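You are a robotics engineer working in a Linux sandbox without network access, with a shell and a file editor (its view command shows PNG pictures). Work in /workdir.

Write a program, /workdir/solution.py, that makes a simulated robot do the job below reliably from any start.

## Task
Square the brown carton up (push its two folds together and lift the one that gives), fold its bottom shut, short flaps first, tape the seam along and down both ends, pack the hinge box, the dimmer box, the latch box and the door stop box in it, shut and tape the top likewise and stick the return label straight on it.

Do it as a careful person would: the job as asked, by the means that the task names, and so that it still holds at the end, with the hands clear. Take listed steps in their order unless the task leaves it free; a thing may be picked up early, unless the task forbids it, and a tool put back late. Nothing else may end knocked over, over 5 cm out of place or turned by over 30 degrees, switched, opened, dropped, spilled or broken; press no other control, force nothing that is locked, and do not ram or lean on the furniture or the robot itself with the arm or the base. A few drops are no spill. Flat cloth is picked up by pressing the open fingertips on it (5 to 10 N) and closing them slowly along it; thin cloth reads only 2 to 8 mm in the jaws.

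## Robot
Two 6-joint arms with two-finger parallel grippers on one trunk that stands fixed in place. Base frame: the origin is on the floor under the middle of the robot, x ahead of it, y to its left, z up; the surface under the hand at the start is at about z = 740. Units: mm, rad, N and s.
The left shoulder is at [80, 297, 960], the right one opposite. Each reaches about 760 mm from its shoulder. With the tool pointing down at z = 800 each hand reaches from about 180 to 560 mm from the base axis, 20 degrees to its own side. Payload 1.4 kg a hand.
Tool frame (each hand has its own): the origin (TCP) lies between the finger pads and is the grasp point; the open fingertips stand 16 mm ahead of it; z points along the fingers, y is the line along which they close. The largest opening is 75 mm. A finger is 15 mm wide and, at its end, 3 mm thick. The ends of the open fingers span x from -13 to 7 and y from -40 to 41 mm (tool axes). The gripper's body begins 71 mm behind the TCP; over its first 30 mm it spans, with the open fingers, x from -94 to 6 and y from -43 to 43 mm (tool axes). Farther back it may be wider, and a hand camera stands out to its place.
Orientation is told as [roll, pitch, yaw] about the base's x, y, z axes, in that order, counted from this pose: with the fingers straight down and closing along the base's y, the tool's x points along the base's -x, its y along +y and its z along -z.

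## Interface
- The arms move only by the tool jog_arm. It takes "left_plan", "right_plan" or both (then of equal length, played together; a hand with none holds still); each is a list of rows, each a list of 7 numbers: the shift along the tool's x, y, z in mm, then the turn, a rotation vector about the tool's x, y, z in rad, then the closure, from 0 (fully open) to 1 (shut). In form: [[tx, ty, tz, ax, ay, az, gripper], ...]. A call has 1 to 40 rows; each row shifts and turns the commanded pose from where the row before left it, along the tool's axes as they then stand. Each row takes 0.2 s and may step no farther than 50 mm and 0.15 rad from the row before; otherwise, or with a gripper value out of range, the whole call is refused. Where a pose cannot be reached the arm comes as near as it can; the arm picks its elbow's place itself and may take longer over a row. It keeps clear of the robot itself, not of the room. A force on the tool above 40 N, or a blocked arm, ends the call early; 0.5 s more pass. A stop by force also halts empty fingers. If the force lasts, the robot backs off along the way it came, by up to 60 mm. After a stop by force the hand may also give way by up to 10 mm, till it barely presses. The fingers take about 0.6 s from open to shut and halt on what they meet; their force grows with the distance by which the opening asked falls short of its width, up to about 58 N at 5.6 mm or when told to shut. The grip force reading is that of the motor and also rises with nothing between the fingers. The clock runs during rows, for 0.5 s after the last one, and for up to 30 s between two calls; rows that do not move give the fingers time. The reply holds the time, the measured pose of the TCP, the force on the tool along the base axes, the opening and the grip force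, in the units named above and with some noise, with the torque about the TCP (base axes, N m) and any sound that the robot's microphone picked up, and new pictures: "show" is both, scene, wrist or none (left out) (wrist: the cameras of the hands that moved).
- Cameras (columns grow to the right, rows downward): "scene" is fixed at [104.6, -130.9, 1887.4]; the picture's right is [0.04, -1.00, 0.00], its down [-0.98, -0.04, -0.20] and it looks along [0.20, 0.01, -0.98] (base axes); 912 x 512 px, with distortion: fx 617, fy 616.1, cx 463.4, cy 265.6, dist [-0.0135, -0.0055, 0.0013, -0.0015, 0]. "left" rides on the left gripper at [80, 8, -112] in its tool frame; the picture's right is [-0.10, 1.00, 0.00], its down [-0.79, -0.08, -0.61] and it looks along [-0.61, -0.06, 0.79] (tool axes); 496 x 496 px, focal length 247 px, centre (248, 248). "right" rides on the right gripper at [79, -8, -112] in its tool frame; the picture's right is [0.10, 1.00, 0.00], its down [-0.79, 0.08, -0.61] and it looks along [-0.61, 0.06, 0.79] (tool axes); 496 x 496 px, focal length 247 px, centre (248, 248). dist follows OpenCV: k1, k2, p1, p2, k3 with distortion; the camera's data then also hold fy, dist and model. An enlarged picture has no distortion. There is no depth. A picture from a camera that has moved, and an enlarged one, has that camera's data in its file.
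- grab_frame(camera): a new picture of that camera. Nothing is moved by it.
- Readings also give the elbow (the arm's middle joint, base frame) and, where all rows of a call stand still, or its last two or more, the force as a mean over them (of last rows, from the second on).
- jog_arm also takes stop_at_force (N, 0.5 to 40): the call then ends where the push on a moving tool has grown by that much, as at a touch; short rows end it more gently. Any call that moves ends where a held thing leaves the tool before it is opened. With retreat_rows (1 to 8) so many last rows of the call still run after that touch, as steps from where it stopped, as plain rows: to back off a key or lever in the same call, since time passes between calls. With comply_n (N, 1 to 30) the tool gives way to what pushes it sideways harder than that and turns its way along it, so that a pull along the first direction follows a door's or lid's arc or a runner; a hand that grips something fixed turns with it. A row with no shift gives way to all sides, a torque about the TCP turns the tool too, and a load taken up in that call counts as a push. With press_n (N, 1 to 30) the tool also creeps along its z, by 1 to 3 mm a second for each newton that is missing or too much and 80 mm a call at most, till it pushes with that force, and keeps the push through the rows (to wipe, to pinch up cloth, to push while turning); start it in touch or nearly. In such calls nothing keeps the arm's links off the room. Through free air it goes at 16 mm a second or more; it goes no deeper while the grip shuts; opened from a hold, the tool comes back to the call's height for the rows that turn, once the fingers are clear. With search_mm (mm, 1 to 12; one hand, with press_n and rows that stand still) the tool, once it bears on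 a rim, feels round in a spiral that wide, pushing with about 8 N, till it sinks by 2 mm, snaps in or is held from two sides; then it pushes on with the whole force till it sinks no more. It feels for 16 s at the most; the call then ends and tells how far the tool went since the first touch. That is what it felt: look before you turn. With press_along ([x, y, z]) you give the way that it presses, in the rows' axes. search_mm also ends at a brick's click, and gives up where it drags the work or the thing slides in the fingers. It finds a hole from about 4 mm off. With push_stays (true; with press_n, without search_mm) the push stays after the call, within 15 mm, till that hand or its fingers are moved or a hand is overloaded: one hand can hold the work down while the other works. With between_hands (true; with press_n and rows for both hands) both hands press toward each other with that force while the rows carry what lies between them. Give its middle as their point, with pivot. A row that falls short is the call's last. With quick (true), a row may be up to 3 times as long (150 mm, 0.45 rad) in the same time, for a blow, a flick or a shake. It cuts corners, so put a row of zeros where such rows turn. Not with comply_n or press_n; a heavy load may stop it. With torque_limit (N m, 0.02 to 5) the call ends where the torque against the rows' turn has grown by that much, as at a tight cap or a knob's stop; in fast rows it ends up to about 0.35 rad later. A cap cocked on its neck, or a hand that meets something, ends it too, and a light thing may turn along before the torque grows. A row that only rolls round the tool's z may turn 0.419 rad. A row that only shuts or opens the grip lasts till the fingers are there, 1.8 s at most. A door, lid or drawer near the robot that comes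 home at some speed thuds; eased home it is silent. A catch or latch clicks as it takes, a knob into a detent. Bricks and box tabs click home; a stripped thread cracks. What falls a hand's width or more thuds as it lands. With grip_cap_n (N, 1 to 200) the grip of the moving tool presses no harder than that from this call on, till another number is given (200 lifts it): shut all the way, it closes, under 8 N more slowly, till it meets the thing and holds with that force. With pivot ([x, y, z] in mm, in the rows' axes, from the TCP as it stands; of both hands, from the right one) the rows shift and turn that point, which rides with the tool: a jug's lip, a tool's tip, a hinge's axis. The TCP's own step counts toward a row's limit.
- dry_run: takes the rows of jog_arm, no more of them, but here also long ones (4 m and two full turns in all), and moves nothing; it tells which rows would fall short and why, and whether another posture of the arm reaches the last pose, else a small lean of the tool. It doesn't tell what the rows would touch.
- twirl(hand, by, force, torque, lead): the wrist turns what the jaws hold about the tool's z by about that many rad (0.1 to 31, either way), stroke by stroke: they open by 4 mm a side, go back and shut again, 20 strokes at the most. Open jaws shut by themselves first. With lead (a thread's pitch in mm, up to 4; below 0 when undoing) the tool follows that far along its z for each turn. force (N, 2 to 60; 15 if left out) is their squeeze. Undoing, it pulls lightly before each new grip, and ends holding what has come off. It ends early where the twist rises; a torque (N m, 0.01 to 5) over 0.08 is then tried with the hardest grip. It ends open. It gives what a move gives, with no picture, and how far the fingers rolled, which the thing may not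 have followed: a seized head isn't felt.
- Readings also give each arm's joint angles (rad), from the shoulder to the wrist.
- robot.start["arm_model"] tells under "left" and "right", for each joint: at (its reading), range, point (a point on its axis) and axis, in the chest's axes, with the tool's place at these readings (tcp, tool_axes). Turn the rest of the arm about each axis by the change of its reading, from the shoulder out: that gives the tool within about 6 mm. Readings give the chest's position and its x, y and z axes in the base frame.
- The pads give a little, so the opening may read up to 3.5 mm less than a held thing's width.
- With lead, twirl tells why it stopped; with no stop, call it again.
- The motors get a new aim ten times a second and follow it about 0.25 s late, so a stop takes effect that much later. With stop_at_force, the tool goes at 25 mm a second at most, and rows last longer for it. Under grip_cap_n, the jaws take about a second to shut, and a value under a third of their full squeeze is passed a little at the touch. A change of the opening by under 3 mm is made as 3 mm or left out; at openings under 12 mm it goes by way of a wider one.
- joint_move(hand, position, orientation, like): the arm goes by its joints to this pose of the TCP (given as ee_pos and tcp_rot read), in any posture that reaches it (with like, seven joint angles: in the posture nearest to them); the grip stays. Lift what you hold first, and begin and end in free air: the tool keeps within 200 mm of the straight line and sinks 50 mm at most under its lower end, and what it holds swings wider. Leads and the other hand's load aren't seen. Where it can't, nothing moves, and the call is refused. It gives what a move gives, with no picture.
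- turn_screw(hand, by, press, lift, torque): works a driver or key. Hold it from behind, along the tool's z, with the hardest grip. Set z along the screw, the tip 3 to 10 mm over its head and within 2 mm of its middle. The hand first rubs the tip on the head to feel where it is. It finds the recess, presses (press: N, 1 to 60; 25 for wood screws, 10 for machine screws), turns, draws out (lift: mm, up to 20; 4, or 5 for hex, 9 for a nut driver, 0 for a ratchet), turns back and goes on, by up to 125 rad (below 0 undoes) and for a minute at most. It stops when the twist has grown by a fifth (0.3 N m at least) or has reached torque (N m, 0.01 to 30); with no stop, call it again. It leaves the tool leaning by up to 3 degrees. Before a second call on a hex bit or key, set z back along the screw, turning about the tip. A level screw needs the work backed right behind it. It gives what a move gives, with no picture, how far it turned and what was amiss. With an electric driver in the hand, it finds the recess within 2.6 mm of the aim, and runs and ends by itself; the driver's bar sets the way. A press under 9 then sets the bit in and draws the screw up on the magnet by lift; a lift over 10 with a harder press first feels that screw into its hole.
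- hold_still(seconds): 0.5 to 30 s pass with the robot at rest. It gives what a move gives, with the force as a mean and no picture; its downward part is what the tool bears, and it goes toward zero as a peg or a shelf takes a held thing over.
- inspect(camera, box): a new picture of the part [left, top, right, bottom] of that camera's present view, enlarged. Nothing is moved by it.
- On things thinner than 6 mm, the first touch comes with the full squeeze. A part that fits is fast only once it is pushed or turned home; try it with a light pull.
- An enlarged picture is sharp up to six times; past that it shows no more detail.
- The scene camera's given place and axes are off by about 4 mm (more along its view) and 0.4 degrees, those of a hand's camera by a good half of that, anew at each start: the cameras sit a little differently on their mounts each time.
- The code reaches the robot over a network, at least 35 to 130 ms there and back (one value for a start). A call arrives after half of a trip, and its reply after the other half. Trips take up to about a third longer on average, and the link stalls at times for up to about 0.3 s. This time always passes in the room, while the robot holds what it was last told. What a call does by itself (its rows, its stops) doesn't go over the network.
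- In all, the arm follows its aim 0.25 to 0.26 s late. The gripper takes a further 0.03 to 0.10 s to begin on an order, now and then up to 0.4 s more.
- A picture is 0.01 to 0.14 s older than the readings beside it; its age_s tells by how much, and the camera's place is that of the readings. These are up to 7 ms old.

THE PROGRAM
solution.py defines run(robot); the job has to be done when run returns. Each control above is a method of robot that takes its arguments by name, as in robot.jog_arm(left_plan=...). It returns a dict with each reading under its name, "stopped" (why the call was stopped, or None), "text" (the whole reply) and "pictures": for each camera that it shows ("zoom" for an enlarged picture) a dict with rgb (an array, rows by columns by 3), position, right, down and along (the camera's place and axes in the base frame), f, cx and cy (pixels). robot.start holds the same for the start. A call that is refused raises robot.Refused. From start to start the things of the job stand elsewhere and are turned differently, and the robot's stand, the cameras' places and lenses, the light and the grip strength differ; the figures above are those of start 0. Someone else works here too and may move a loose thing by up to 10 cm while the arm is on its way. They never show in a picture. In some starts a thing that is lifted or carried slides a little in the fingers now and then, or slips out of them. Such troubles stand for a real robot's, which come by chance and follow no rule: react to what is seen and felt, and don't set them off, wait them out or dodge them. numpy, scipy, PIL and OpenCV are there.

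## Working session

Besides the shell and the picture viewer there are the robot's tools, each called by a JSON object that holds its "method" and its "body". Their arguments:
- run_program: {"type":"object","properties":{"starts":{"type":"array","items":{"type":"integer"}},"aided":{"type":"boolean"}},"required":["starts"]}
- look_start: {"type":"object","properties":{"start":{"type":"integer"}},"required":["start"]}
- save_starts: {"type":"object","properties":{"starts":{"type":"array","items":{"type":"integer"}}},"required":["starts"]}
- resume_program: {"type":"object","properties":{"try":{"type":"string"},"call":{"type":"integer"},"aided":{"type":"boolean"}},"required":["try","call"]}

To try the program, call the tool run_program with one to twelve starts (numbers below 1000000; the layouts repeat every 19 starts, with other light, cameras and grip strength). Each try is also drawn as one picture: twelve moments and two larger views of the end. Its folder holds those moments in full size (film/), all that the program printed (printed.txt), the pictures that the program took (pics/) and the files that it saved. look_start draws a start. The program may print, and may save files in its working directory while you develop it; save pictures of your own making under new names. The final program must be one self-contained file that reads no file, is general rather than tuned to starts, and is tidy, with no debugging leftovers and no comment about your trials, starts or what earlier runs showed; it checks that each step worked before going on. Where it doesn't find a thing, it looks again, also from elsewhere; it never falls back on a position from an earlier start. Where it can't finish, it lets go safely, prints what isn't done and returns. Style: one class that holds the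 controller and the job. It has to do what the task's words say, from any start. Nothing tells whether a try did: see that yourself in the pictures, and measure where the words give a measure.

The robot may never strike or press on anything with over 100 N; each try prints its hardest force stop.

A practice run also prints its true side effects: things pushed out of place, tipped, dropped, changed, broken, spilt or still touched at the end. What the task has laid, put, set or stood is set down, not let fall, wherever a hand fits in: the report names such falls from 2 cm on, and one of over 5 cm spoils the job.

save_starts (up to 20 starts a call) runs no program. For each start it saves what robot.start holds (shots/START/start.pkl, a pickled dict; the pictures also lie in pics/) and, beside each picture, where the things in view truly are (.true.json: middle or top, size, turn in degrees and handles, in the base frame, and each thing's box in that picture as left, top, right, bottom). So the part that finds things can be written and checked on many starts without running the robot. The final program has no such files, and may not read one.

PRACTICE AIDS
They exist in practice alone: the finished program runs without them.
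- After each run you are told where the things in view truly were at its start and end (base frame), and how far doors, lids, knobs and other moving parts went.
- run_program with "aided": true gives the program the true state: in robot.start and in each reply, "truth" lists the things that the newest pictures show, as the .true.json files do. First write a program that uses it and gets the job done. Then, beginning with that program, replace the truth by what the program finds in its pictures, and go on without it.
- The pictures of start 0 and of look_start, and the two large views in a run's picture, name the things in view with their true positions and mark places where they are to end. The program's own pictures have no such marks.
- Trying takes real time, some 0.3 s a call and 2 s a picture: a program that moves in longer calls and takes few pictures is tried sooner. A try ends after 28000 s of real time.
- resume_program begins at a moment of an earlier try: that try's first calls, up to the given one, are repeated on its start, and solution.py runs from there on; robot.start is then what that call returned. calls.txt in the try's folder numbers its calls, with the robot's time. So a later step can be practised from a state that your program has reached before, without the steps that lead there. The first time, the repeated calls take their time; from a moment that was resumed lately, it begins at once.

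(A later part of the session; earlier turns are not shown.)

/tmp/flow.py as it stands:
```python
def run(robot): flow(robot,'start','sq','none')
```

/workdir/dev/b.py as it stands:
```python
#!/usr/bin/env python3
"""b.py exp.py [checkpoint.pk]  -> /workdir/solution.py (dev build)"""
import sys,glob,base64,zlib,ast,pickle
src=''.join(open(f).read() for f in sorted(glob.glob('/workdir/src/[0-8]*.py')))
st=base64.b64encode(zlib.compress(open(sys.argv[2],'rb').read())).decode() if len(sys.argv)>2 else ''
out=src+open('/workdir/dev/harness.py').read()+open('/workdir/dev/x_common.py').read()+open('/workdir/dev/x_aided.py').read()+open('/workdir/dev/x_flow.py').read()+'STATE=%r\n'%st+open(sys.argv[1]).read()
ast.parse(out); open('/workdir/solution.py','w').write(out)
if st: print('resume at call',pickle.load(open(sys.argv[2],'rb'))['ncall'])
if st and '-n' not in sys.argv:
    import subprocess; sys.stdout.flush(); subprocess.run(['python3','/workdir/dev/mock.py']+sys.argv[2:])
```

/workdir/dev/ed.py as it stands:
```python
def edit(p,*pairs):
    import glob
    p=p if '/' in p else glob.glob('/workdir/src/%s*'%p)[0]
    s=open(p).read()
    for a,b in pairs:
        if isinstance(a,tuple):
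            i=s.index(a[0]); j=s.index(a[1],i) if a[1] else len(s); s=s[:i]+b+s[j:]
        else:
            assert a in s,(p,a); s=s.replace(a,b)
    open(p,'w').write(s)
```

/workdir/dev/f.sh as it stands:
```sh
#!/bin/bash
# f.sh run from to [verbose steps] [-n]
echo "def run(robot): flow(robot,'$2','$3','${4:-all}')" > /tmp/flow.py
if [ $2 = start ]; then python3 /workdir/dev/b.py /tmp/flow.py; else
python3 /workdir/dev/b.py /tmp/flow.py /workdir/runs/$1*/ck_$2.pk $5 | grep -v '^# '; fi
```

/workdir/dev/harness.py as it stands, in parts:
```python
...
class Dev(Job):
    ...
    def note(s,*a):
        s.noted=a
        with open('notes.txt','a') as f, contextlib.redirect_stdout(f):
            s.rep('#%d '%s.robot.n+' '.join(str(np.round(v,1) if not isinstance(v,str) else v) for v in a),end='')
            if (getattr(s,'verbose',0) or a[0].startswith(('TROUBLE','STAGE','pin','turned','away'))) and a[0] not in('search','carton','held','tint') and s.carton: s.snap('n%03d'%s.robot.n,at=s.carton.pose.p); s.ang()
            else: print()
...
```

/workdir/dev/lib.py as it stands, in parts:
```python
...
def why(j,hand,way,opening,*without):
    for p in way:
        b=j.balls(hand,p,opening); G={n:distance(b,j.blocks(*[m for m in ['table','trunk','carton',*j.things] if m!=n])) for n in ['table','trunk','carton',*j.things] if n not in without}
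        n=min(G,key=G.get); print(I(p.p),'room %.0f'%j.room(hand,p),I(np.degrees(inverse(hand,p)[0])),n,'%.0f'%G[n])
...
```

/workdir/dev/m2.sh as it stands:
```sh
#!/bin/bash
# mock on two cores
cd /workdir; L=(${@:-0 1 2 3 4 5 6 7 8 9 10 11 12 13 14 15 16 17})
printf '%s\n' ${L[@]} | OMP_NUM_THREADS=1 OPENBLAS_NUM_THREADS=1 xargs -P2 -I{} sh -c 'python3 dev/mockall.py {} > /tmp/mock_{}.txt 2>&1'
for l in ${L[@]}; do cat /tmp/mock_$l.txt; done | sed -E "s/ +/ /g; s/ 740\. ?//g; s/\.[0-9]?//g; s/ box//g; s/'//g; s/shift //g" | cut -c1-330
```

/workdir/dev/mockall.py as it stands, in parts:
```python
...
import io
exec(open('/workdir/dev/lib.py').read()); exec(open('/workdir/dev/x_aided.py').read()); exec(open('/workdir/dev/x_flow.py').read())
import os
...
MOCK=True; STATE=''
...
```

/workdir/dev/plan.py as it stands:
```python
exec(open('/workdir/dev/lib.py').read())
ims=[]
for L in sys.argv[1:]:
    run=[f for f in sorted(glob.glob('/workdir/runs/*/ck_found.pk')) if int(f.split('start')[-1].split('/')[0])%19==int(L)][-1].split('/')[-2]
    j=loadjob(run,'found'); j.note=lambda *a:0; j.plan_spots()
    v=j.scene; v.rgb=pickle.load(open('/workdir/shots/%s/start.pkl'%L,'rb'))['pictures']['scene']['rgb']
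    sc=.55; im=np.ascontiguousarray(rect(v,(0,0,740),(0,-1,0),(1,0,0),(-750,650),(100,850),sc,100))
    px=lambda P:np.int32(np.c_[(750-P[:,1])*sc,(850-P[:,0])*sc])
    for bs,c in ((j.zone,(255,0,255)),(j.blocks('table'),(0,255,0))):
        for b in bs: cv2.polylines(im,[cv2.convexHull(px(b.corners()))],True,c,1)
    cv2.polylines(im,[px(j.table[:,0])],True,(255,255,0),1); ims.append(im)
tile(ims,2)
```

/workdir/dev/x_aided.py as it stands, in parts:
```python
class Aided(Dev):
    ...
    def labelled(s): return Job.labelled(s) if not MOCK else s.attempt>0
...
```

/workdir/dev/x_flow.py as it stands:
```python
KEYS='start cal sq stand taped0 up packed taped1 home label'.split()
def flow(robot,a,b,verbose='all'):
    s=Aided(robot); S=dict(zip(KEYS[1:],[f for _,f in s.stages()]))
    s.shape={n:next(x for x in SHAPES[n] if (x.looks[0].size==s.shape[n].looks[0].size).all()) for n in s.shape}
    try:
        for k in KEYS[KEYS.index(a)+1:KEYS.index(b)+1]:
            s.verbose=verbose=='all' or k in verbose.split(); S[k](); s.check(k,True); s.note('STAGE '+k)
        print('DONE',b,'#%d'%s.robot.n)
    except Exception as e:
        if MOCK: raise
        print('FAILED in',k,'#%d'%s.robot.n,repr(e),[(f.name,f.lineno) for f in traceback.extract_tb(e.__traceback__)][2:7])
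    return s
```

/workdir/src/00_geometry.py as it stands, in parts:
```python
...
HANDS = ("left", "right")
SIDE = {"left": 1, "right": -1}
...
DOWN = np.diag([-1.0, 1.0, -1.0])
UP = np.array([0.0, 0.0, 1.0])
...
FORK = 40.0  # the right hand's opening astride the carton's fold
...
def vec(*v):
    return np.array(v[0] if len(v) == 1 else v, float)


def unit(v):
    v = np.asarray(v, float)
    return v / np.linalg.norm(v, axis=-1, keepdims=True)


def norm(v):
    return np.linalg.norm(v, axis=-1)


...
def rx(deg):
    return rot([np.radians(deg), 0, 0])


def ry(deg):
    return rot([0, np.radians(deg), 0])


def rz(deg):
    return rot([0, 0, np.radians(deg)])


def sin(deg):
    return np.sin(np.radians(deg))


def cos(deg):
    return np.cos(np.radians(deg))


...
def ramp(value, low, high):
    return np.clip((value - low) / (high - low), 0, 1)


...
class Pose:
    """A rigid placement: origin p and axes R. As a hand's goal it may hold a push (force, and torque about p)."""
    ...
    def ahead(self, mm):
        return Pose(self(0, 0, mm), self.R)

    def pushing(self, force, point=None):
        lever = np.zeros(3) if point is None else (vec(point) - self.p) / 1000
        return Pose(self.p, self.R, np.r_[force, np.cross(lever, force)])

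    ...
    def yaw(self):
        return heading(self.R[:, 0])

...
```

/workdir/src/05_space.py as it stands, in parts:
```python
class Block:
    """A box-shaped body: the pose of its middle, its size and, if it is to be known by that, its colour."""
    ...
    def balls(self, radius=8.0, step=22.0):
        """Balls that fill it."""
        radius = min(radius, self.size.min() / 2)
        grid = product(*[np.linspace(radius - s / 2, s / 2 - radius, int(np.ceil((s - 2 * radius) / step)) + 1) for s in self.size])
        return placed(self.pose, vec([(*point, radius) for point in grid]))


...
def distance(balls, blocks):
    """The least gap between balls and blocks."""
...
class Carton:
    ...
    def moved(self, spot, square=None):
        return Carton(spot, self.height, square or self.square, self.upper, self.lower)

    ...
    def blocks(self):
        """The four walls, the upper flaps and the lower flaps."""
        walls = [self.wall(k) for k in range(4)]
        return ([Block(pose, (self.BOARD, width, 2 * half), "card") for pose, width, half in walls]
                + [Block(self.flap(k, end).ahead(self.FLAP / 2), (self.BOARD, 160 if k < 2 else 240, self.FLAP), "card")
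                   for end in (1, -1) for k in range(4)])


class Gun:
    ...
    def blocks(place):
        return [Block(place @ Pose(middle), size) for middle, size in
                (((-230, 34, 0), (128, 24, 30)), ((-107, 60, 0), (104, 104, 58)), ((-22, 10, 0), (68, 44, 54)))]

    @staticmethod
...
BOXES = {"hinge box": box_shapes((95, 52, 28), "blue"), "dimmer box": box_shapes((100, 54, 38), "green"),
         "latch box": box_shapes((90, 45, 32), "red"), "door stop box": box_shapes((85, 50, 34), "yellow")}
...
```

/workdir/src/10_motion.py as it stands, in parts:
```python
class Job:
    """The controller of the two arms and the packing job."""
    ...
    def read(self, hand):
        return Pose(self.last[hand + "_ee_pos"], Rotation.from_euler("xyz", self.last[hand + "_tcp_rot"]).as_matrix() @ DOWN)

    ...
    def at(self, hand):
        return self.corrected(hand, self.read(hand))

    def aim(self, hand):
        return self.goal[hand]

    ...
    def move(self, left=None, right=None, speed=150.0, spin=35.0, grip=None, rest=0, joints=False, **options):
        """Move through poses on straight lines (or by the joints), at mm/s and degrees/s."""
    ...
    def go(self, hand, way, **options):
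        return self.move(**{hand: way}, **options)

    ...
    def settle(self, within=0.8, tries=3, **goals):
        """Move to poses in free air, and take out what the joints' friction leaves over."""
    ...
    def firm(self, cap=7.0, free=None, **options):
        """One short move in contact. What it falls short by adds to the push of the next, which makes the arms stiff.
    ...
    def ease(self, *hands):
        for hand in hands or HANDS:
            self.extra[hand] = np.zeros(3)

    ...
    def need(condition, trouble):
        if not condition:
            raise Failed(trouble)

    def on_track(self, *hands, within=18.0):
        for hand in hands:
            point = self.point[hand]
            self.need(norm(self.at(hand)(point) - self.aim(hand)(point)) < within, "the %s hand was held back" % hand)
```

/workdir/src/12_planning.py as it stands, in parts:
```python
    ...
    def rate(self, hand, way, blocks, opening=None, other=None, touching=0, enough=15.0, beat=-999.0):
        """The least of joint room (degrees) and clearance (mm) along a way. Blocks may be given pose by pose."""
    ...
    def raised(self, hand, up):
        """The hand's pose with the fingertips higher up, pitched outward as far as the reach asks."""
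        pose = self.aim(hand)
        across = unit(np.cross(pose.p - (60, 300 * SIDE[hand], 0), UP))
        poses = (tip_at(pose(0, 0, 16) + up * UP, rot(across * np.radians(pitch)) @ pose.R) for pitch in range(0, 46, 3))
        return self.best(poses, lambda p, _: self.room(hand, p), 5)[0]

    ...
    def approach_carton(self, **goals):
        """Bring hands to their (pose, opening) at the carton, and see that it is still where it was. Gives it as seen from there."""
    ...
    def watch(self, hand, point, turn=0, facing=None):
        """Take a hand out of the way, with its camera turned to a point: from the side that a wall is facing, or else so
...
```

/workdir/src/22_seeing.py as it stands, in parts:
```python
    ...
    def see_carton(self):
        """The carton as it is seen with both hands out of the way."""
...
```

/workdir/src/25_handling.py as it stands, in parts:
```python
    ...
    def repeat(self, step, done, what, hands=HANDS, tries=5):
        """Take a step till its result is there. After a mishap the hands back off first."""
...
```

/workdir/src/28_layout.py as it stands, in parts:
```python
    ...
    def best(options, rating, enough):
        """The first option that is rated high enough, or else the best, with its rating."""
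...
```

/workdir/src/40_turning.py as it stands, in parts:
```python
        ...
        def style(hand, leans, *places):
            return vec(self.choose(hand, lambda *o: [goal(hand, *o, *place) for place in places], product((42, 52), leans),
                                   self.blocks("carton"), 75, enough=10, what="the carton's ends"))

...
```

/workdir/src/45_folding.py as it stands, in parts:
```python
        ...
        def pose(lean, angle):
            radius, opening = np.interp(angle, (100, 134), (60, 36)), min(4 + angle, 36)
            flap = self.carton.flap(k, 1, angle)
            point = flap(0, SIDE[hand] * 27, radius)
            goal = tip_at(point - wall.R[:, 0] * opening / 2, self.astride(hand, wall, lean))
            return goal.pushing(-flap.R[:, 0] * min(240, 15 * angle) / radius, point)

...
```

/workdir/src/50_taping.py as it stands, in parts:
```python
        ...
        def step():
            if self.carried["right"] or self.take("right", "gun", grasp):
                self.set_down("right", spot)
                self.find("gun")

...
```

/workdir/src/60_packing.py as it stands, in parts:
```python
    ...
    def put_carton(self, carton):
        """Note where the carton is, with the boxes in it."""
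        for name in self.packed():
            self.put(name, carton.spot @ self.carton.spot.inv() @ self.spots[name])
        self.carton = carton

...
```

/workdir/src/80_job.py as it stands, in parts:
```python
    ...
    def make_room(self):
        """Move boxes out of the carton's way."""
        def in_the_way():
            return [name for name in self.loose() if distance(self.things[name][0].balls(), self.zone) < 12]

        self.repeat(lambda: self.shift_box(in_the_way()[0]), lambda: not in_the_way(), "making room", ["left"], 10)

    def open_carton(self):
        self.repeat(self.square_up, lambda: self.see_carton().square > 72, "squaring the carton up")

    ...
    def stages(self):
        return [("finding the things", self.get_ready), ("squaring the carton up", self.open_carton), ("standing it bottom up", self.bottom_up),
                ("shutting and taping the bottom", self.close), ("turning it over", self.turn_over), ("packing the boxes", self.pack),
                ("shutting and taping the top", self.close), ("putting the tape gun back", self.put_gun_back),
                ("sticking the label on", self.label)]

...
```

```bash
cd /workdir && cat > src/30_squaring.py <<'EOF'

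    # ---- squaring up

    @staticmethod
    def fold_at(hand, square, lean=0.0, opening=0.0):
        """Where a hand's fingertip meets its fold, from the carton's spot."""
        if hand == "left":
            return vec(0, 116, 3)
        depth = max(9.0, opening * sin(lean))
        inward = depth * min(sin(lean) / cos(lean), cos(square) / sin(square))
        return vec(0, inward - 117 - 170 * cos(square) - 3.5 * sin(square), 7 + 170 * sin(square) - depth)

    def on_fold(self, hand, spot, square, along, pitch, lean, opening, shift=(0, 0, 0), force=(0, 0, 0)):
        """Shut fingertips behind their fold, or open ones astride it: one on the wall, one on the roof."""
        lean = max(lean, square - 50) if hand == "left" else lean
        point = spot(self.fold_at(hand, square, lean, opening) + (along, 0, 0) + shift)
        R = spot.R @ rx(-SIDE[hand] * lean) @ ry(-pitch) @ DOWN
        self.point[hand] = vec(7, SIDE[hand] * (opening / 2 or -3), 16)
        return Pose(point - R @ self.point[hand], R).pushing(spot.R @ vec(force), point)

    def opening_spots(self):
        """Where the carton is opened (out from under the trunk) and where it slides to as its right fold rises."""
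        spot = self.carton.spot
        begin = spot + (max(0.0, 352 + 120 * abs(sin(spot.yaw())) - spot.p[0]), 0, 0)
        slides = np.linspace(max(0.0, begin.p[1] - 40), 0, 8)
        around = self.blocks("table", "carton", *BOXES)
        return begin, self.best((begin @ Pose((0, -slide, 0)) for slide in slides),
                                lambda end, _: distance(Block(end + 20 * UP, (272, 247, 16)).balls(), around), 30)[0]

    def reach_folds(self, stages, opening):
        """Bring the hands before the folds, in styles that have room at some (spot, squareness) stages. Gives the carton's spot."""
        def way(hand, *style):
            ready = self.on_fold(hand, self.carton.spot, self.carton.square, *style, (0, 9 * SIDE[hand], 4 + style[-1] / 10))
            poses = [self.on_fold(hand, spot, min(square, 100) if hand == "left" else square, *style) for spot, square in stages]
            return [ready + 70 * UP, ready] + poses + [poses[-1] + stages[-1][0].R @ vec(0, 14, 8)]

        def styles(along, blocks):
            options = {"left": product([along], (25, 10, 40, 0, -15), (28, 20), [0]),
                       "right": product([along], (35, 22, 48, 8), (24, 30, 18) if opening else (4, 10, -4), [opening])}
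            return {h: self.best(options[h], lambda o, beat: self.rate(h, way(h, *o), blocks, o[-1], beat=beat), 7) for h in HANDS}

        def plan(*without):
            return self.best((styles(along, self.blocks("table", "carton", *without)) for along in (0, -18, 18, -30, 30)),
                             lambda found, _: min(found[h][1] for h in HANDS), 7)

        if plan()[1] < min(5, plan(*BOXES)[1]):
            self.zone += [Block(spot @ Pose((0, 160, 20)), (130, 80, 40)) for spot, _ in stages]
            self.make_room()
        found, room = plan()
        self.note("styles", str(found))
        self.need(room > -3, "there is no room at the carton's folds")
        self.style = {h: found[h][0] for h in HANDS}
        self.put_carton(self.approach_carton(**{h: (way(h, *self.style[h])[0], self.style[h][-1]) for h in HANDS}))
        return self.settle(**{h: way(h, *self.style[h])[1] for h in HANDS})

    def squeeze(self, spot, square, force, down=0):
        """The hands pushing the folds together, the left one down on the table if told."""
        toward = unit(self.fold_at("left", square) - self.fold_at("right", square))
        return {"left": self.on_fold("left", spot, square, *self.style["left"], (0, 0, -5 * down), (0, -force * toward[1], -down)),
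                "right": self.on_fold("right", spot, square, *self.style["right"], force=force * toward - ramp(square, 70, 90) * 2 * UP)}

    def span(self):
        return norm(self.at("left")(self.point["left"]) - self.at("right")(self.point["right"]))

    def push_folds(self, trim, *steps):
        for spot, square, *forces in steps:
            self.move(**{h: goal + trim[h] for h, goal in self.squeeze(spot, square, *forces).items()}, speed=35, rest=2)
            self.note("press", square, forces, self.span())
            self.need(self.span() > norm(self.fold_at("left", square) - self.fold_at("right", square)) - 30, "a finger slipped off its fold")

    def raise_fold(self, spot, square, moment):
        lever = 240 * 170 * sin(square) / norm(self.fold_at("left", square) - self.fold_at("right", square))
        self.firm(**self.squeeze(spot, square, min(16.0, moment / lever)), cap=4, speed=30,
                  free={"right": spot.R[:, 1]} if square < 35 else {"right": UP} if square > 80 else {})
        self.note("open", square, self.span())
        self.on_track("left", "right", within=30)

    def break_open(self):
        """Push the flat carton's two folds together, lift the right one till the creases have yielded, and let it spring back."""
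        begin = self.opening_spots()[0]
        trim = self.reach_folds([(self.carton.spot, 2), (begin, 2), (begin, 50), (begin, 91)], 0)
        spot, begin = self.carton.spot, self.opening_spots()[0]
        self.guesses = [self.carton.moved(begin, square) for square in (2, 20, 50)]
        self.move(left=self.aim("left") - 10 * UP, right=self.aim("right") - 4 * UP, speed=35)
        self.push_folds(trim, (spot, 2, 0, 1), (spot, 2, 8, 1))
        flat = self.span()
        self.push_folds(trim, (spot, 4, 8), (begin, 4, 8), (begin, 10, 8), (begin, 10, 15), (begin, 13, 20))
        for square in (18, 24, 31):
            self.raise_fold(begin, square, 520)
        gave = self.span() < flat - 6
        for square in (38, 46, 55, 64, 73, 82, 91) * bool(gave):
            self.raise_fold(begin, square, np.interp(square, (46, 73), (520, 380)))
        self.ease()
        back = [self.squeeze(begin, *step) for step in (((75, 1.5), (60, 1), (45, 0.5), (30, 0)) if gave else ((10, 7), (2, 5), (2, 0)))]
        self.move(**{h: [step[h] for step in back] + [back[-1][h] + begin.R @ vec(0, 9 * SIDE[h], up) for up in (5, 70)] for h in HANDS}, speed=50)
        self.carton = self.carton.moved(begin, 35 if gave else 2)
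        self.need(gave, "the folds did not give")

    def bend_over(self):
        """Push the opened carton up and on past square, so that it springs back to nearly square."""
        def slid(square):
            return begin.toward(end, ramp(cos(square), cos(min(first, 80)), 0))

        def press(square, down=0.0, up=0.0):
            return self.on_fold("right", end, square, *self.style["right"], (0, 0, up), (0, 0.2 * down, -down))

        first, begin, end = self.carton.square, self.carton.spot, self.opening_spots()[1]
        trim = self.reach_folds([(slid(square), square) for square in (first, 70, 100, 138)], FORK)
        first, begin = self.carton.square, self.carton.spot
        self.guesses = [self.carton.moved(slid(square + 25), square) for square in (30, 50, 70)]
        self.push_folds(trim, (begin, first, 0, 1), (begin, first, 1.5, 1))
        for square in np.linspace(first, 100, 9)[1:]:
            self.raise_fold(slid(square), square, 380 * ramp(square, first - 10, first + 35))
        self.ease("left")
        self.go("left", [self.aim("left").ahead(0) + end.R @ vec(0, *step) for step in ((14, 8), (40, 70))])
        self.carton = self.carton.moved(end, 104)
        self.watch("left", self.carton.pose.p)
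        self.ease()
        for square, down in ((108, 4), (116, 3), (124, 2), (131, 1.5), (136, 2), (137, 3)):
            self.firm(right=press(square, down), cap=2.5, rest=2 * (square > 136))
            self.note("bend", square)
        self.ease()
        self.go("right", [press(a, 0.6) for a in range(130, 81, -8)] + [press(76, 0, 8)], speed=60)
        self.go("right", self.raised("right", 45), speed=80)
        self.carton = self.carton.moved(end, 78)
EOF
cat > /tmp/e.py <<'EOF'
exec(open('/workdir/dev/ed.py').read())
edit('30',("stages. Gives the carton's spot.","stages. Gives their trim."))
edit('80',('self.repeat(self.square_up, lambda: self.see_carton().square > 72, "squaring the carton up")',
'''self.repeat(lambda: self.break_open() if self.carton.square < 12 else self.bend_over(), lambda: self.see_carton().square > 68,
                    "squaring the carton up", tries=6)'''))
EOF
python3 /tmp/e.py; grep -n attempt dev/*.py | cut -c1-200; sed -n 1,60p dev/mockall.py | cut -c1-200 | grep -n -i "labelled\|span\|class M"
```

```text
dev/x_aided.py:45:    def labelled(s): return Job.labelled(s) if not MOCK else s.attempt>0
7:class Mock:
15:class M(Aided):
```

```bash
cd /workdir && cat > /tmp/e.py <<'EOF'
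exec(open('/workdir/dev/ed.py').read())
edit('/workdir/dev/x_aided.py',('    def labelled(s): return Job.labelled(s) if not MOCK else s.attempt>0','''    def labelled(s):
        s.nlab=getattr(s,'nlab',0)+1; return Job.labelled(s) if not MOCK else s.nlab>1
    def span(s): return Job.span(s) if not MOCK else -10*s.robot.n'''))
EOF
python3 /tmp/e.py; dev/m2.sh | grep -E '!!|rror' | cut -c1-200 | head; for l in $(seq 0 17); do grep styles /tmp/mock/$l/notes.txt | sed -E "s/np.float64//g; s/\.[0-9]+//g; s/\|.*//; s/styles|'left': |'right': |,//g" | tr '\n' ' '; echo; done; dev/f.sh 0 start sq none
```

```text
!! there is no room at the cartons folds
 !! room left -1 call 41
 !! room left -1 call 42
 !! room right -2 call 273
!! there is no room at the cartons folds
#55  {((30 10 28 0) (-6)) ((30 8 4 0) (12))}  #79  {((0 25 28 0) 15) ((0 35 24 40) 15)}  
#16  {((0 25 28 0) 15) ((0 48 4 0) (14))}  #40  {((0 25 28 0) 15) ((0 35 24 40) 15)}  
#3  {((-30 25 28 0) (6)) ((-30 48 10 0) (12))}  #27  {((0 25 28 0) (13)) ((0 35 24 40) 15)}  
#3  {((0 25 28 0) 15) ((0 35 4 0) (10))}  #27  {((0 25 28 0) 15) ((0 35 24 40) 15)}  
#3  {((0 25 28 0) (10)) ((0 35 10 0) (9))}  #27  {((0 25 28 0) 15) ((0 35 24 40) 15)}  
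#3  {((0 25 28 0) 15) ((0 35 10 0) 15)}  #27  {((0 25 28 0) 15) ((0 35 24 40) 15)}  
#16  {((0 10 28 0) 15) ((0 35 4 0) 15)}  #40  {((0 25 28 0) 15) ((0 35 24 40) 15)}  
#3  {((18 0 28 0) (7)) ((18 35 4 0) (10))}  #27  {((-18 -15 20 0) (7)) ((-18 35 24 40) 15)}  
#3  {((0 25 28 0) (7)) ((0 35 4 0) (11))}  #27  {((0 40 28 0) (7)) ((0 35 24 40) 15)}  
#3  {((-30 25 28 0) 15) ((-30 48 -4 0) (5))}  #27  {((0 25 28 0) 15) ((0 35 24 40) 15)}  
#3  {((0 25 28 0) 15) ((0 35 4 0) 15)}  #27  {((0 25 28 0) 15) ((0 35 24 40) 15)}  
#16  {((0 25 28 0) (8)) ((0 35 4 0) 15)}  #40  {((0 25 28 0) 15) ((0 35 24 40) 15)}  
#29  {((0 25 28 0) (11)) ((0 35 4 0) 15)}  #53  {((0 25 28 0) 15) ((0 35 24 40) 15)}  
#29  {((0 25 28 0) 15) ((0 35 4 0) (13))}  #53  {((0 25 28 0) 15) ((0 35 24 40) 15)}  
#3  {((30 10 28 0) (10)) ((30 35 -4 0) (9))}  #40  {((0 25 28 0) (7)) ((0 35 24 40) 15)}  
#29  {((0 25 28 0) 15) ((0 35 4 0) (13))}  #53  {((0 25 28 0) 15) ((0 35 24 40) 15)}  
#29  {((0 25 28 0) 15) ((0 35 4 0) (13))}  #53  {((0 25 28 0) 15) ((0 35 24 40) 15)}  
#3  {((30 25 28 0) 15) ((30 22 -4 0) (-8))}  #27  {((0 10 28 0) 15) ((0 35 24 40) 15)}  
```

```bash
cd /workdir && grep -l "room left" /tmp/mock_*.txt; cat > /tmp/t.py <<'EOF'
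exec(open('/workdir/dev/lib.py').read())
j=found(0); s=j.carton.spot; print(s.p,s.yaw())
for st in ((30,10,28,0),(30,-15,28,0),(38,-15,20,0),(38,-15,10,0),(38,0,14,0),(38,-25,18,0)):
    print(st,end=' '); why(j,'left',[j.on_fold('left',s,2,*st,(0,9,u)) for u in (0,74)],0,'table','carton',*BOXES)
j=found(17); s=j.carton.spot; print(s.p,s.yaw())
for st in ((30,22,-4,0),(38,22,-10,0),(-30,22,-4,0),(0,22,-4,0)):
    print(st,end=' '); why(j,'right',[j.on_fold('right',s,2,*st,(0,-9,u)) for u in (0,)],0,'table','carton')
EOF
python3 /tmp/t.py; python3 dev/plan.py 17 9
```

```text
/tmp/mock_7.txt
[238.5 115.5 740. ] 6.081461549192536
(30, 10, 28, 0) (258,254,757) room 21 (-10,17,154,0,62,1) trunk -2
(258,254,831) room 27 (-10,-3,148,25,62,1) trunk 0
(30, -15, 28, 0) (265,253,754) room 49 (-6,36,126,34,63,-8) trunk 21
(265,253,828) room 40 (-6,23,124,50,63,-8) trunk 45
(38, -15, 20, 0) (273,252,755) room 50 (-2,35,125,35,70,-2) trunk 31
(273,252,829) room 40 (-2,22,122,50,70,-2) trunk 59
(38, -15, 10, 0) (273,250,756) room 51 (3,34,124,35,78,6) trunk 34
(273,250,830) room 39 (3,21,121,51,78,6) trunk 66
(38, 0, 14, 0) (269,251,758) room 34 (1,21,141,16,76,7) trunk -5
(269,251,832) room 39 (1,6,136,36,76,7) trunk 30
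(38, -25, 18, 0) (275,252,753) room 43 (-1,44,114,47,71,-3) trunk 59
(275,252,827) room 30 (-1,32,112,60,71,-3) trunk 83
[450.4  79.1 740. ] 9.415368505858389
(30, 22, -4, 0) (529,-210,762) room 63 (12,48,88,22,95,1) gun -9
(38, 22, -10, 0) (537,-208,762) room 61 (15,50,85,24,101,1) gun -5
(-30, 22, -4, 0) (470,-220,762) room 68 (13,38,108,13,95,2) gun -14
(0, 22, -4, 0) (500,-215,762) room 68 (13,43,98,17,95,1) gun -12
```

View /tmp/m.png

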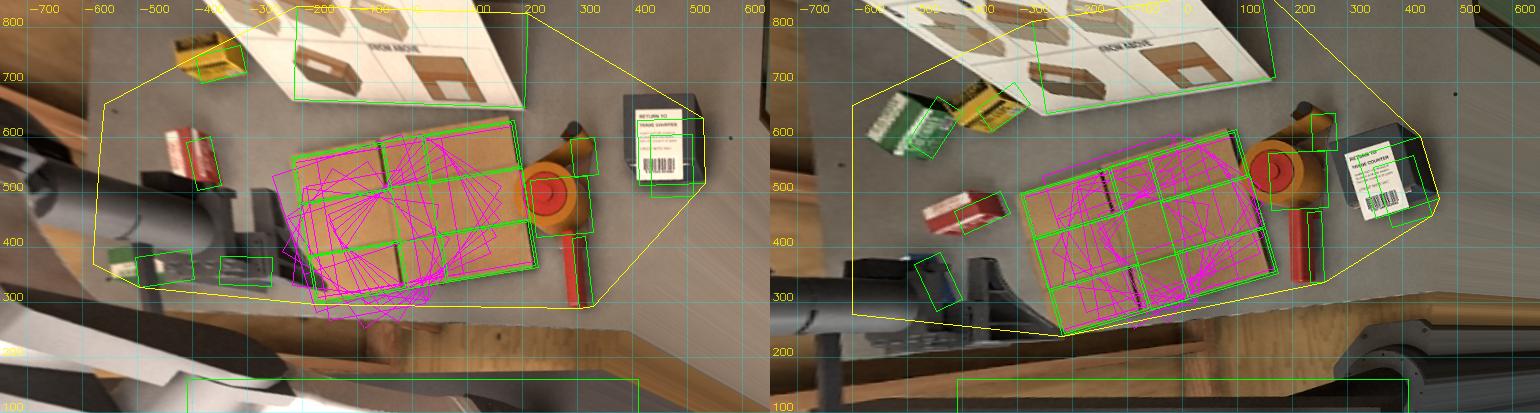

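```bash
cd /workdir && cat > /tmp/e.py <<'EOF'
exec(open('/workdir/dev/ed.py').read())
edit('05',('''        return [Block(place @ Pose(middle), size) for middle, size in
                (((-230, 34, 0), (128, 24, 30)), ((-107, 60, 0), (104, 104, 58)), ((-22, 10, 0), (68, 44, 54)))]
''','''        return [Block(place @ Pose((-230, 34, 0)), (128, 24, 30)), Block(place @ Pose((-26, 14, 0)), (76, 52, 54))] + [
            Block(place @ Pose((-107, 60, 0), rz(turn)), (104, 43, 58)) for turn in (0, 45, 90, 135)]
'''))
EOF
python3 /tmp/e.py; cat > /tmp/t.py <<'EOF'
exec(open('/workdir/dev/lib.py').read())
j=found(0); s=j.carton.spot; b=j.opening_spots()[0]; print(s.p,s.yaw(),b.p)
for st in ((30,-15,28,0),(30,-8,20,0),(30,0,28,0)):
    print(st); why(j,'left',[j.on_fold('left',b,a,*st) for a in (2,91)],0,'table','carton',*BOXES)
j=found(7); s=j.carton.spot; b,e=j.opening_spots(); print(s.p,s.yaw(),b.p,e.p)
for st in ((-18,-15,20,0),(0,25,28,0)):
    print(st); why(j,'left',[j.on_fold('left',e,100,*st,d) for d in ((0,0,0),(0,40,70))],0,'table','carton')
EOF
python3 /tmp/t.py; grep -n "things" dev/mockall.py | cut -c1-200
```

```text
[238.5 115.5 740. ] 6.081461549192536 [364.7 115.5 740. ]
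(30, -15, 28, 0)
(392,244,754) room 37 (-3,54,89,53,62,-5) trunk 94
(392,246,751) room 34 (-7,58,86,56,51,-14) trunk 87
(30, -8, 20, 0)
(391,243,756) room 49 (-1,46,99,42,69,3) trunk 107
(390,247,752) room 47 (-8,52,97,44,50,-10) trunk 97
(30, 0, 28, 0)
(388,245,756) room 62 (-4,40,110,28,62,2) trunk 111
(388,247,753) room 49 (-10,45,109,29,49,-5) trunk 108
[437.6 111.6 740. ] -5.273888298463069 [437.6 111.6 740. ] [431.   40.3 740. ]
(-18, -15, 20, 0)
(436,169,749) room 16 (3,76,54,75,43,-20) dimmer box 20
(439,209,819) room -2 (-2,70,49,90,45,-26) dimmer box 49
(0, 25, 28, 0)
(443,171,752) room 42 (0,45,120,-17,43,20) dimmer box 9
(446,211,822) room 39 (-7,33,117,5,40,12) dimmer box 48
```

```bash
cd /workdir && cat > /tmp/e.py <<'EOF'
exec(open('/workdir/dev/ed.py').read())
edit('30',('''        if plan()[1] < min(5, plan(*BOXES)[1]):
            self.zone += [Block(spot @ Pose((0, 160, 20)), (130, 80, 40)) for spot, _ in stages]
''','''        found, room = plan(*BOXES)
        if plan()[1] < min(4, room):
            self.zone += [Block(pose @ Pose((-40, 0, -40)), (100, 80, 110)) for pose in way("left", *found["left"][0])]
'''),('(40, 70))','(30, 40))'),('(0, -18, 18, -30, 30)','(0, -18, 18, -30, 34)'),('self.need(room > -3, "there is no room at the carton','self.need(room > -8, "there is no room at the carton'))
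EOF
python3 /tmp/e.py; dev/m2.sh | grep -E '!!|rror' | cut -c1-200 | head; for l in 0 7 9 14 17; do grep styles /tmp/mock/$l/notes.txt | sed -E "s/np.float64//g; s/\.[0-9]+//g; s/\|.*//; s/styles|'left': |'right': |,//g" | tr '\n' ' '; echo; done; dev/f.sh 0 start sq none
```

```text
 !! room right -2 call 273
#55  {((34 -15 28 0) 15) ((34 8 4 0) (11))}  #79  {((0 25 28 0) 15) ((0 35 24 40) 15)}  
#3  {((18 0 28 0) (7)) ((18 35 4 0) (14))}  #27  {((-18 -15 20 0) (7)) ((-18 35 24 40) 15)}  
#3  {((0 25 28 0) 15) ((0 35 -4 0) (9))}  #27  {((0 25 28 0) 15) ((0 35 24 40) 15)}  
#3  {((34 10 28 0) (10)) ((34 35 4 0) (10))}  #40  {((0 25 28 0) (7)) ((0 35 24 40) 15)}  
#3  {((34 25 28 0) 15) ((34 22 -4 0) (7))}  #27  {((0 10 28 0) 15) ((0 35 24 40) 15)}  
```

{"method": "run_program", "body": {"starts": [0,2,9], "aided": true}}

```text
start 0: the program ran to its end; ended at 356 s after 257 calls; force stops 3, the hardest at 45 N; side effects: none; picture: runs/077_start0/film.png
truly, at the start (base frame, mm): brown carton middle [248.0, 116.0, 742.0], turned -84.0 degrees; hinge box middle [212.0, 306.0, 754.0], turned -147.0 degrees; brown carton inside top [204.0, 111.0, 828.0], turned -84.0 degrees; dimmer box middle [343.0, 360.0, 759.0], turned -47.0 degrees; latch box middle [533.0, 53.0, 756.0], turned 119.0 degrees; door stop box middle [477.0, 191.0, 757.0], turned -150.0 degrees; return label middle [315.0, -545.0, 815.0], turned -67.0 degrees; brown carton back wall middle [266.0, -53.0, 752.0], turned to 178.0 degrees (shut 90.0, open 0.0); brown carton back top flap middle [359.0, -44.0, 752.0], turned to 0.0 degrees (shut 90.0, open 0.0); brown carton back bottom flap middle [172.0, -63.0, 752.0], turned to 0.0 degrees (shut 90.0, open 0.0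); brown carton front top flap middle [341.0, 125.0, 742.0], turned to 0.0 degrees (shut 90.0, open 0.0); brown carton left wall middle [244.0, 151.0, 749.0], turned to 2.0 degrees (shut 90.0, open 0.0); brown carton front bottom flap middle [155.0, 106.0, 742.0], turned to 0.0 degrees (shut 90.0, open 0.0); brown carton left top flap middle [334.0, 160.0, 749.0], turned to 0.0 degrees (shut 90.0, open 0.0); brown carton left bottom flap middle [155.0, 141.0, 749.0], turned to 0.0 degrees (shut 90.0, open 0.0); red tape gun middle [380.0, -359.0, 769.0], turned 3.0 degrees
truly, at the end (base frame, mm): hinge box middle [212.0, 306.0, 754.0], turned -147.0 degrees; dimmer box middle [581.0, 450.0, 759.0], turned 16.0 degrees; latch box middle [600.0, 339.0, 756.0], turned -176.0 degrees; return label middle [315.0, -545.0, 815.0], turned -67.0 degrees; brown carton left bottom flap middle [320.0, 132.0, 828.0], turned to 0.1 degrees (shut 90.0, open 0.0); brown carton right bottom flap middle [337.0, -111.0, 828.0], turned to 0.0 degrees (shut 90.0, open 0.0); brown carton left wall middle [409.0, 138.0, 828.0], turned to 83.5 degrees (shut 90.0, open 0.0); brown carton right wall middle [427.0, -105.0, 828.0], turned to 83.5 degrees (shut 90.0, open 0.0); brown carton back bottom flap middle [325.0, 1.0, 914.0], turned to 0.3 degrees (shut 90.0, open 0.0); brown carton left top flap middle [499.0, 144.0, 828.0], turned to 0.9 degrees (shut 90.0, open 0.0); brown carton back wall middle [419.0, 7.0, 914.0], turned to 96.5 degrees (shut 90.0, open 0.0); red tape gun middle [380.0, -359.0, 769.0], turned 3.0 degrees; brown carton right top flap middle [516.0, -98.0, 828.0], turned to 0.0 degrees (shut 90.0, open 0.0); brown carton back top flap middle [512.0, 14.0, 914.0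], turned to 0.4 degrees (shut 90.0, open 0.0); brown carton front bottom flap middle [324.0, 19.0, 742.0], turned to 0.1 degrees (shut 90.0, open 0.0); label feeder middle [339.0, -535.0, 777.0], turned -67.0 degrees
truly, parts that move: brown carton back wall turns from 90 (shut) to 0 (open) degrees: 178 at the start, 45 to 178 on the way, 96.5 at the end; brown carton back top flap turns from 90 (shut) to 0 (open) degrees: 0 at the start, 0 to 0.4 on the way, 0.4 at the end; brown carton back bottom flap turns from 90 (shut) to 0 (open) degrees: 0 at the start, 0 to 0.3 on the way, 0.3 at the end; brown carton front top flap turns from 90 (shut) to 0 (open) degrees: 0 at the start, 0 to 0.2 on the way, 0.2 at the end; brown carton left wall turns from 90 (shut) to 0 (open) degrees: 2 at the start, 2 to 135 on the way, 83.5 at the end; brown carton front bottom flap turns from 90 (shut) to 0 (open) degrees: 0 at the start, 0 to 0.2 on the way, 0.1 at the end; brown carton left top flap turns from 90 (shut) to 0 (open) degrees: 0 at the start, 0 to 2.2 on the way, 0.9 at the end; brown carton left bottom flap turns from 90 (shut) to 0 (open) degrees: 0 at the start, 0 to 0.1 on the way, 0.1 at the end
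  [176] STOP stopped in row 3 (left hand): the force on the tool passed its limit at 42 N (the readings
  [208] STOP stopped in row 3 (left hand): the force on the tool passed its limit at 45 N (the readings
  [209] STOP stopped in row 5 (left hand): the force on the tool passed its limit at 40 N (the readings
DONE sq #257

start 2: the program ran to its end; ended at 155 s after 95 calls; force stops 0; side effects: none; picture: runs/077_start2/film.png
truly, at the start (base frame, mm): hinge box middle [350.0, 395.0, 754.0], turned 94.0 degrees; brown carton inside top [479.0, 269.0, 828.0], turned -93.0 degrees; dimmer box middle [431.0, 543.0, 759.0], turned 0.0 degrees; latch box middle [686.0, 470.0, 756.0], turned -144.0 degrees; door stop box middle [557.0, 471.0, 757.0], turned -9.0 degrees; return label middle [524.0, -342.0, 815.0], turned -77.0 degrees; brown carton left bottom flap middle [436.0, 307.0, 749.0], turned to 0.0 degrees (shut 90.0, open 0.0); brown carton right bottom flap middle [424.0, 67.0, 745.0], turned to -0.0 degrees (shut 90.0, open 0.0); brown carton back bottom flap middle [421.0, 102.0, 752.0], turned to 0.0 degrees (shut 90.0, open 0.0); brown carton front bottom flap middle [430.0, 272.0, 742.0], turned to 0.0 degrees (shut 90.0, open 0.0); brown carton left wall middle [526.0, 302.0, 749.0], turned to 2.0 degrees (shut 90.0, open 0.0); brown carton right wall middle [513.0, 62.0, 745.0], turned to 2.0 degrees (shut 90.0, open 0.0); brown carton back wall middle [515.0, 97.0, 752.0], turned to 178.0 degrees (shut 90.0, open 0.0); red tape gun middle [519.0, -145.0, 769.0], turned 7.0 degrees; brown carton left top flap middle [615.0, 297.0, 749.0], turned to 0.0 degrees (shut 90.0, open 0.0); brown carton right top flap middle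 [603.0, 58.0, 745.0], turned to -0.0 degrees (shut 90.0, open 0.0)
truly, at the end (base frame, mm): brown carton middle [517.0, 103.0, 742.0], turned -91.0 degrees; hinge box middle [350.0, 395.0, 754.0], turned 94.0 degrees; brown carton inside top [472.0, 104.0, 828.0], turned -91.0 degrees; dimmer box middle [431.0, 543.0, 759.0], turned 0.0 degrees; latch box middle [686.0, 470.0, 756.0], turned -144.0 degrees; door stop box middle [557.0, 471.0, 757.0], turned -9.0 degrees; return label middle [524.0, -342.0, 815.0], turned -77.0 degrees; brown carton left bottom flap middle [430.0, 218.0, 828.0], turned to -0.0 degrees (shut 90.0, open 0.0); brown carton back bottom flap middle [422.0, 87.0, 914.0], turned to 0.0 degrees (shut 90.0, open 0.0); brown carton left wall middle [519.0, 216.0, 828.0], turned to 83.8 degrees (shut 90.0, open 0.0); brown carton back wall middle [516.0, 85.0, 914.0], turned to 96.2 degrees (shut 90.0, open 0.0); brown carton left top flap middle [609.0, 214.0, 828.0], turned to -0.0 degrees (shut 90.0, open 0.0); brown carton right bottom flap middle [424.0, -26.0, 828.0], turned to -0.0 degrees (shut 90.0, open 0.0); brown carton back top flap middle [610.0, 83.0, 914.0], turned to 0.0 degrees (shut 90.0, open 0.0); brown carton front bottom flap middle [423.0, 105.0, 742.0], turned to 0.0 degrees (shut 90.0, open 0.0); label feeder middle [549.0, -336.0, 777.0], turned -77.0 degrees
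truly, parts that move: brown carton left bottom flap turns from 90 (shut) to 0 (open) degrees: 0 at the start, 0 to 0 on the way, -0 at the end; brown carton right bottom flap turns from 90 (shut) to 0 (open) degrees: -0 at the start, -0 to -0 on the way, -0 at the end; brown carton back bottom flap turns from 90 (shut) to 0 (open) degrees: 0 at the start, 0 to 0 on the way, 0 at the end; brown carton front bottom flap turns from 90 (shut) to 0 (open) degrees: 0 at the start, 0 to 0 on the way, 0 at the end; brown carton left wall turns from 90 (shut) to 0 (open) degrees: 2 at the start, 2 to 135 on the way, 83.8 at the end; brown carton right wall turns from 90 (shut) to 0 (open) degrees: 2 at the start, 2 to 135 on the way, 83.8 at the end; brown carton back wall turns from 90 (shut) to 0 (open) degrees: 178 at the start, 45 to 178 on the way, 96.2 at the end; brown carton left top flap turns from 90 (shut) to 0 (open) degrees: 0 at the start, 0 to 0 on the way, -0 at the end
DONE sq #95

start 9: the program ran to its end; ended at 240 s after 161 calls; force stops 6, the hardest at 97 N; side effects: none; picture: runs/077_start9/film.png
truly, at the start (base frame, mm): brown carton middle [420.0, 145.0, 742.0], turned -73.0 degrees; hinge box middle [354.0, 449.0, 754.0], turned -154.0 degrees; brown carton inside top [378.0, 132.0, 828.0], turned -73.0 degrees; dimmer box middle [634.0, 457.0, 759.0], turned -34.0 degrees; latch box middle [480.0, 370.0, 756.0], turned -67.0 degrees; door stop box middle [673.0, 332.0, 757.0], turned -54.0 degrees; return label middle [523.0, -398.0, 815.0], turned -73.0 degrees; brown carton back bottom flap middle [380.0, -45.0, 752.0], turned to 0.0 degrees (shut 90.0, open 0.0); brown carton right bottom flap middle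 [393.0, -77.0, 745.0], turned to -0.0 degrees (shut 90.0, open 0.0); brown carton left bottom flap middle [324.0, 153.0, 749.0], turned to 0.0 degrees (shut 90.0, open 0.0); brown carton left wall middle [410.0, 179.0, 749.0], turned to 2.0 degrees (shut 90.0, open 0.0); brown carton front bottom flap middle [330.0, 118.0, 742.0], turned to 0.0 degrees (shut 90.0, open 0.0); brown carton back wall middle [469.0, -18.0, 752.0], turned to 178.0 degrees (shut 90.0, open 0.0); brown carton right wall middle [480.0, -51.0, 745.0], turned to 2.0 degrees (shut 90.0, open 0.0); brown carton left top flap middle [496.0, 205.0, 749.0], turned to 0.0 degrees (shut 90.0, open 0.0); brown carton front top flap middle [510.0, 172.0, 742.0], turned to 0.0 degrees (shut 90.0, open 0.0)
truly, at the end (base frame, mm): brown carton middle [449.0, 50.0, 742.0], turned -74.0 degrees; hinge box middle [354.0, 449.0, 754.0], turned -154.0 degrees; brown carton inside top [406.0, 38.0, 828.0], turned -74.0 degrees; dimmer box middle [634.0, 457.0, 759.0], turned -34.0 degrees; latch box middle [480.0, 370.0, 756.0], turned -67.0 degrees; door stop box middle [673.0, 332.0, 757.0], turned -54.0 degrees; return label middle [523.0, -398.0, 815.0], turned -73.0 degrees; brown carton back bottom flap middle [366.0, 1.0, 914.0], turned to -0.0 degrees (shut 90.0, open 0.0); brown carton left wall middle [419.0, 155.0, 828.0], turned to 81.7 degrees (shut 90.0, open 0.0); brown carton left bottom flap middle [333.0, 131.0, 828.0], turned to -0.0 degrees (shut 90.0, open 0.0); brown carton right bottom flap middle [399.0, -104.0, 827.0], turned to -0.0 degrees (shut 90.0, open 0.0); brown carton left top flap middle [506.0, 180.0, 828.0], turned to 0.0 degrees (shut 90.0, open 0.0); brown carton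 back wall middle [456.0, 26.0, 914.0], turned to 98.4 degrees (shut 90.0, open 0.0); brown carton right wall middle [486.0, -79.0, 828.0], turned to 81.7 degrees (shut 90.0, open 0.0); brown carton back top flap middle [546.0, 52.0, 914.0], turned to 0.0 degrees (shut 90.0, open 0.0); brown carton front bottom flap middle [359.0, 24.0, 742.0], turned to 0.1 degrees (shut 90.0, open 0.0)
truly, parts that move: brown carton back bottom flap turns from 90 (shut) to 0 (open) degrees: 0 at the start, 0 to 0 on the way, -0 at the end; brown carton right bottom flap turns from 90 (shut) to 0 (open) degrees: -0 at the start, -0 to -0 on the way, -0 at the end; brown carton left bottom flap turns from 90 (shut) to 0 (open) degrees: 0 at the start, 0 to 0 on the way, -0 at the end; brown carton left wall turns from 90 (shut) to 0 (open) degrees: 2 at the start, 2 to 135 on the way, 81.7 at the end; brown carton front bottom flap turns from 90 (shut) to 0 (open) degrees: 0 at the start, 0 to 0.1 on the way, 0.1 at the end; brown carton back wall turns from 90 (shut) to 0 (open) degrees: 178 at the start, 45 to 178 on the way, 98.4 at the end; brown carton right wall turns from 90 (shut) to 0 (open) degrees: 2 at the start, 2 to 135 on the way, 81.7 at the end; brown carton left top flap turns from 90 (shut) to 0 (open) degrees: 0 at the start, 0 to 0 on the way, 0 at the end
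  [76] STOP stopped in row 3 (left hand): the force on the tool passed its limit at 43 N (the readings
  [77] STOP stopped in row 8 (left hand): the force on the tool passed its limit at 45 N (the readings
  [78] STOP stopped in row 8 (left hand): the force on the tool passed its limit at 46 N (the readings
  [79] STOP stopped in row 8 (left hand): the force on the tool passed its limit at 88 N (the readings
  [80] STOP stopped in row 6 (left hand): the force on the tool passed its limit at 97 N (the readings
  [112] STOP stopped in row 2 (left hand): the force on the tool passed its limit at 43 N (the readings
DONE sq #161
```

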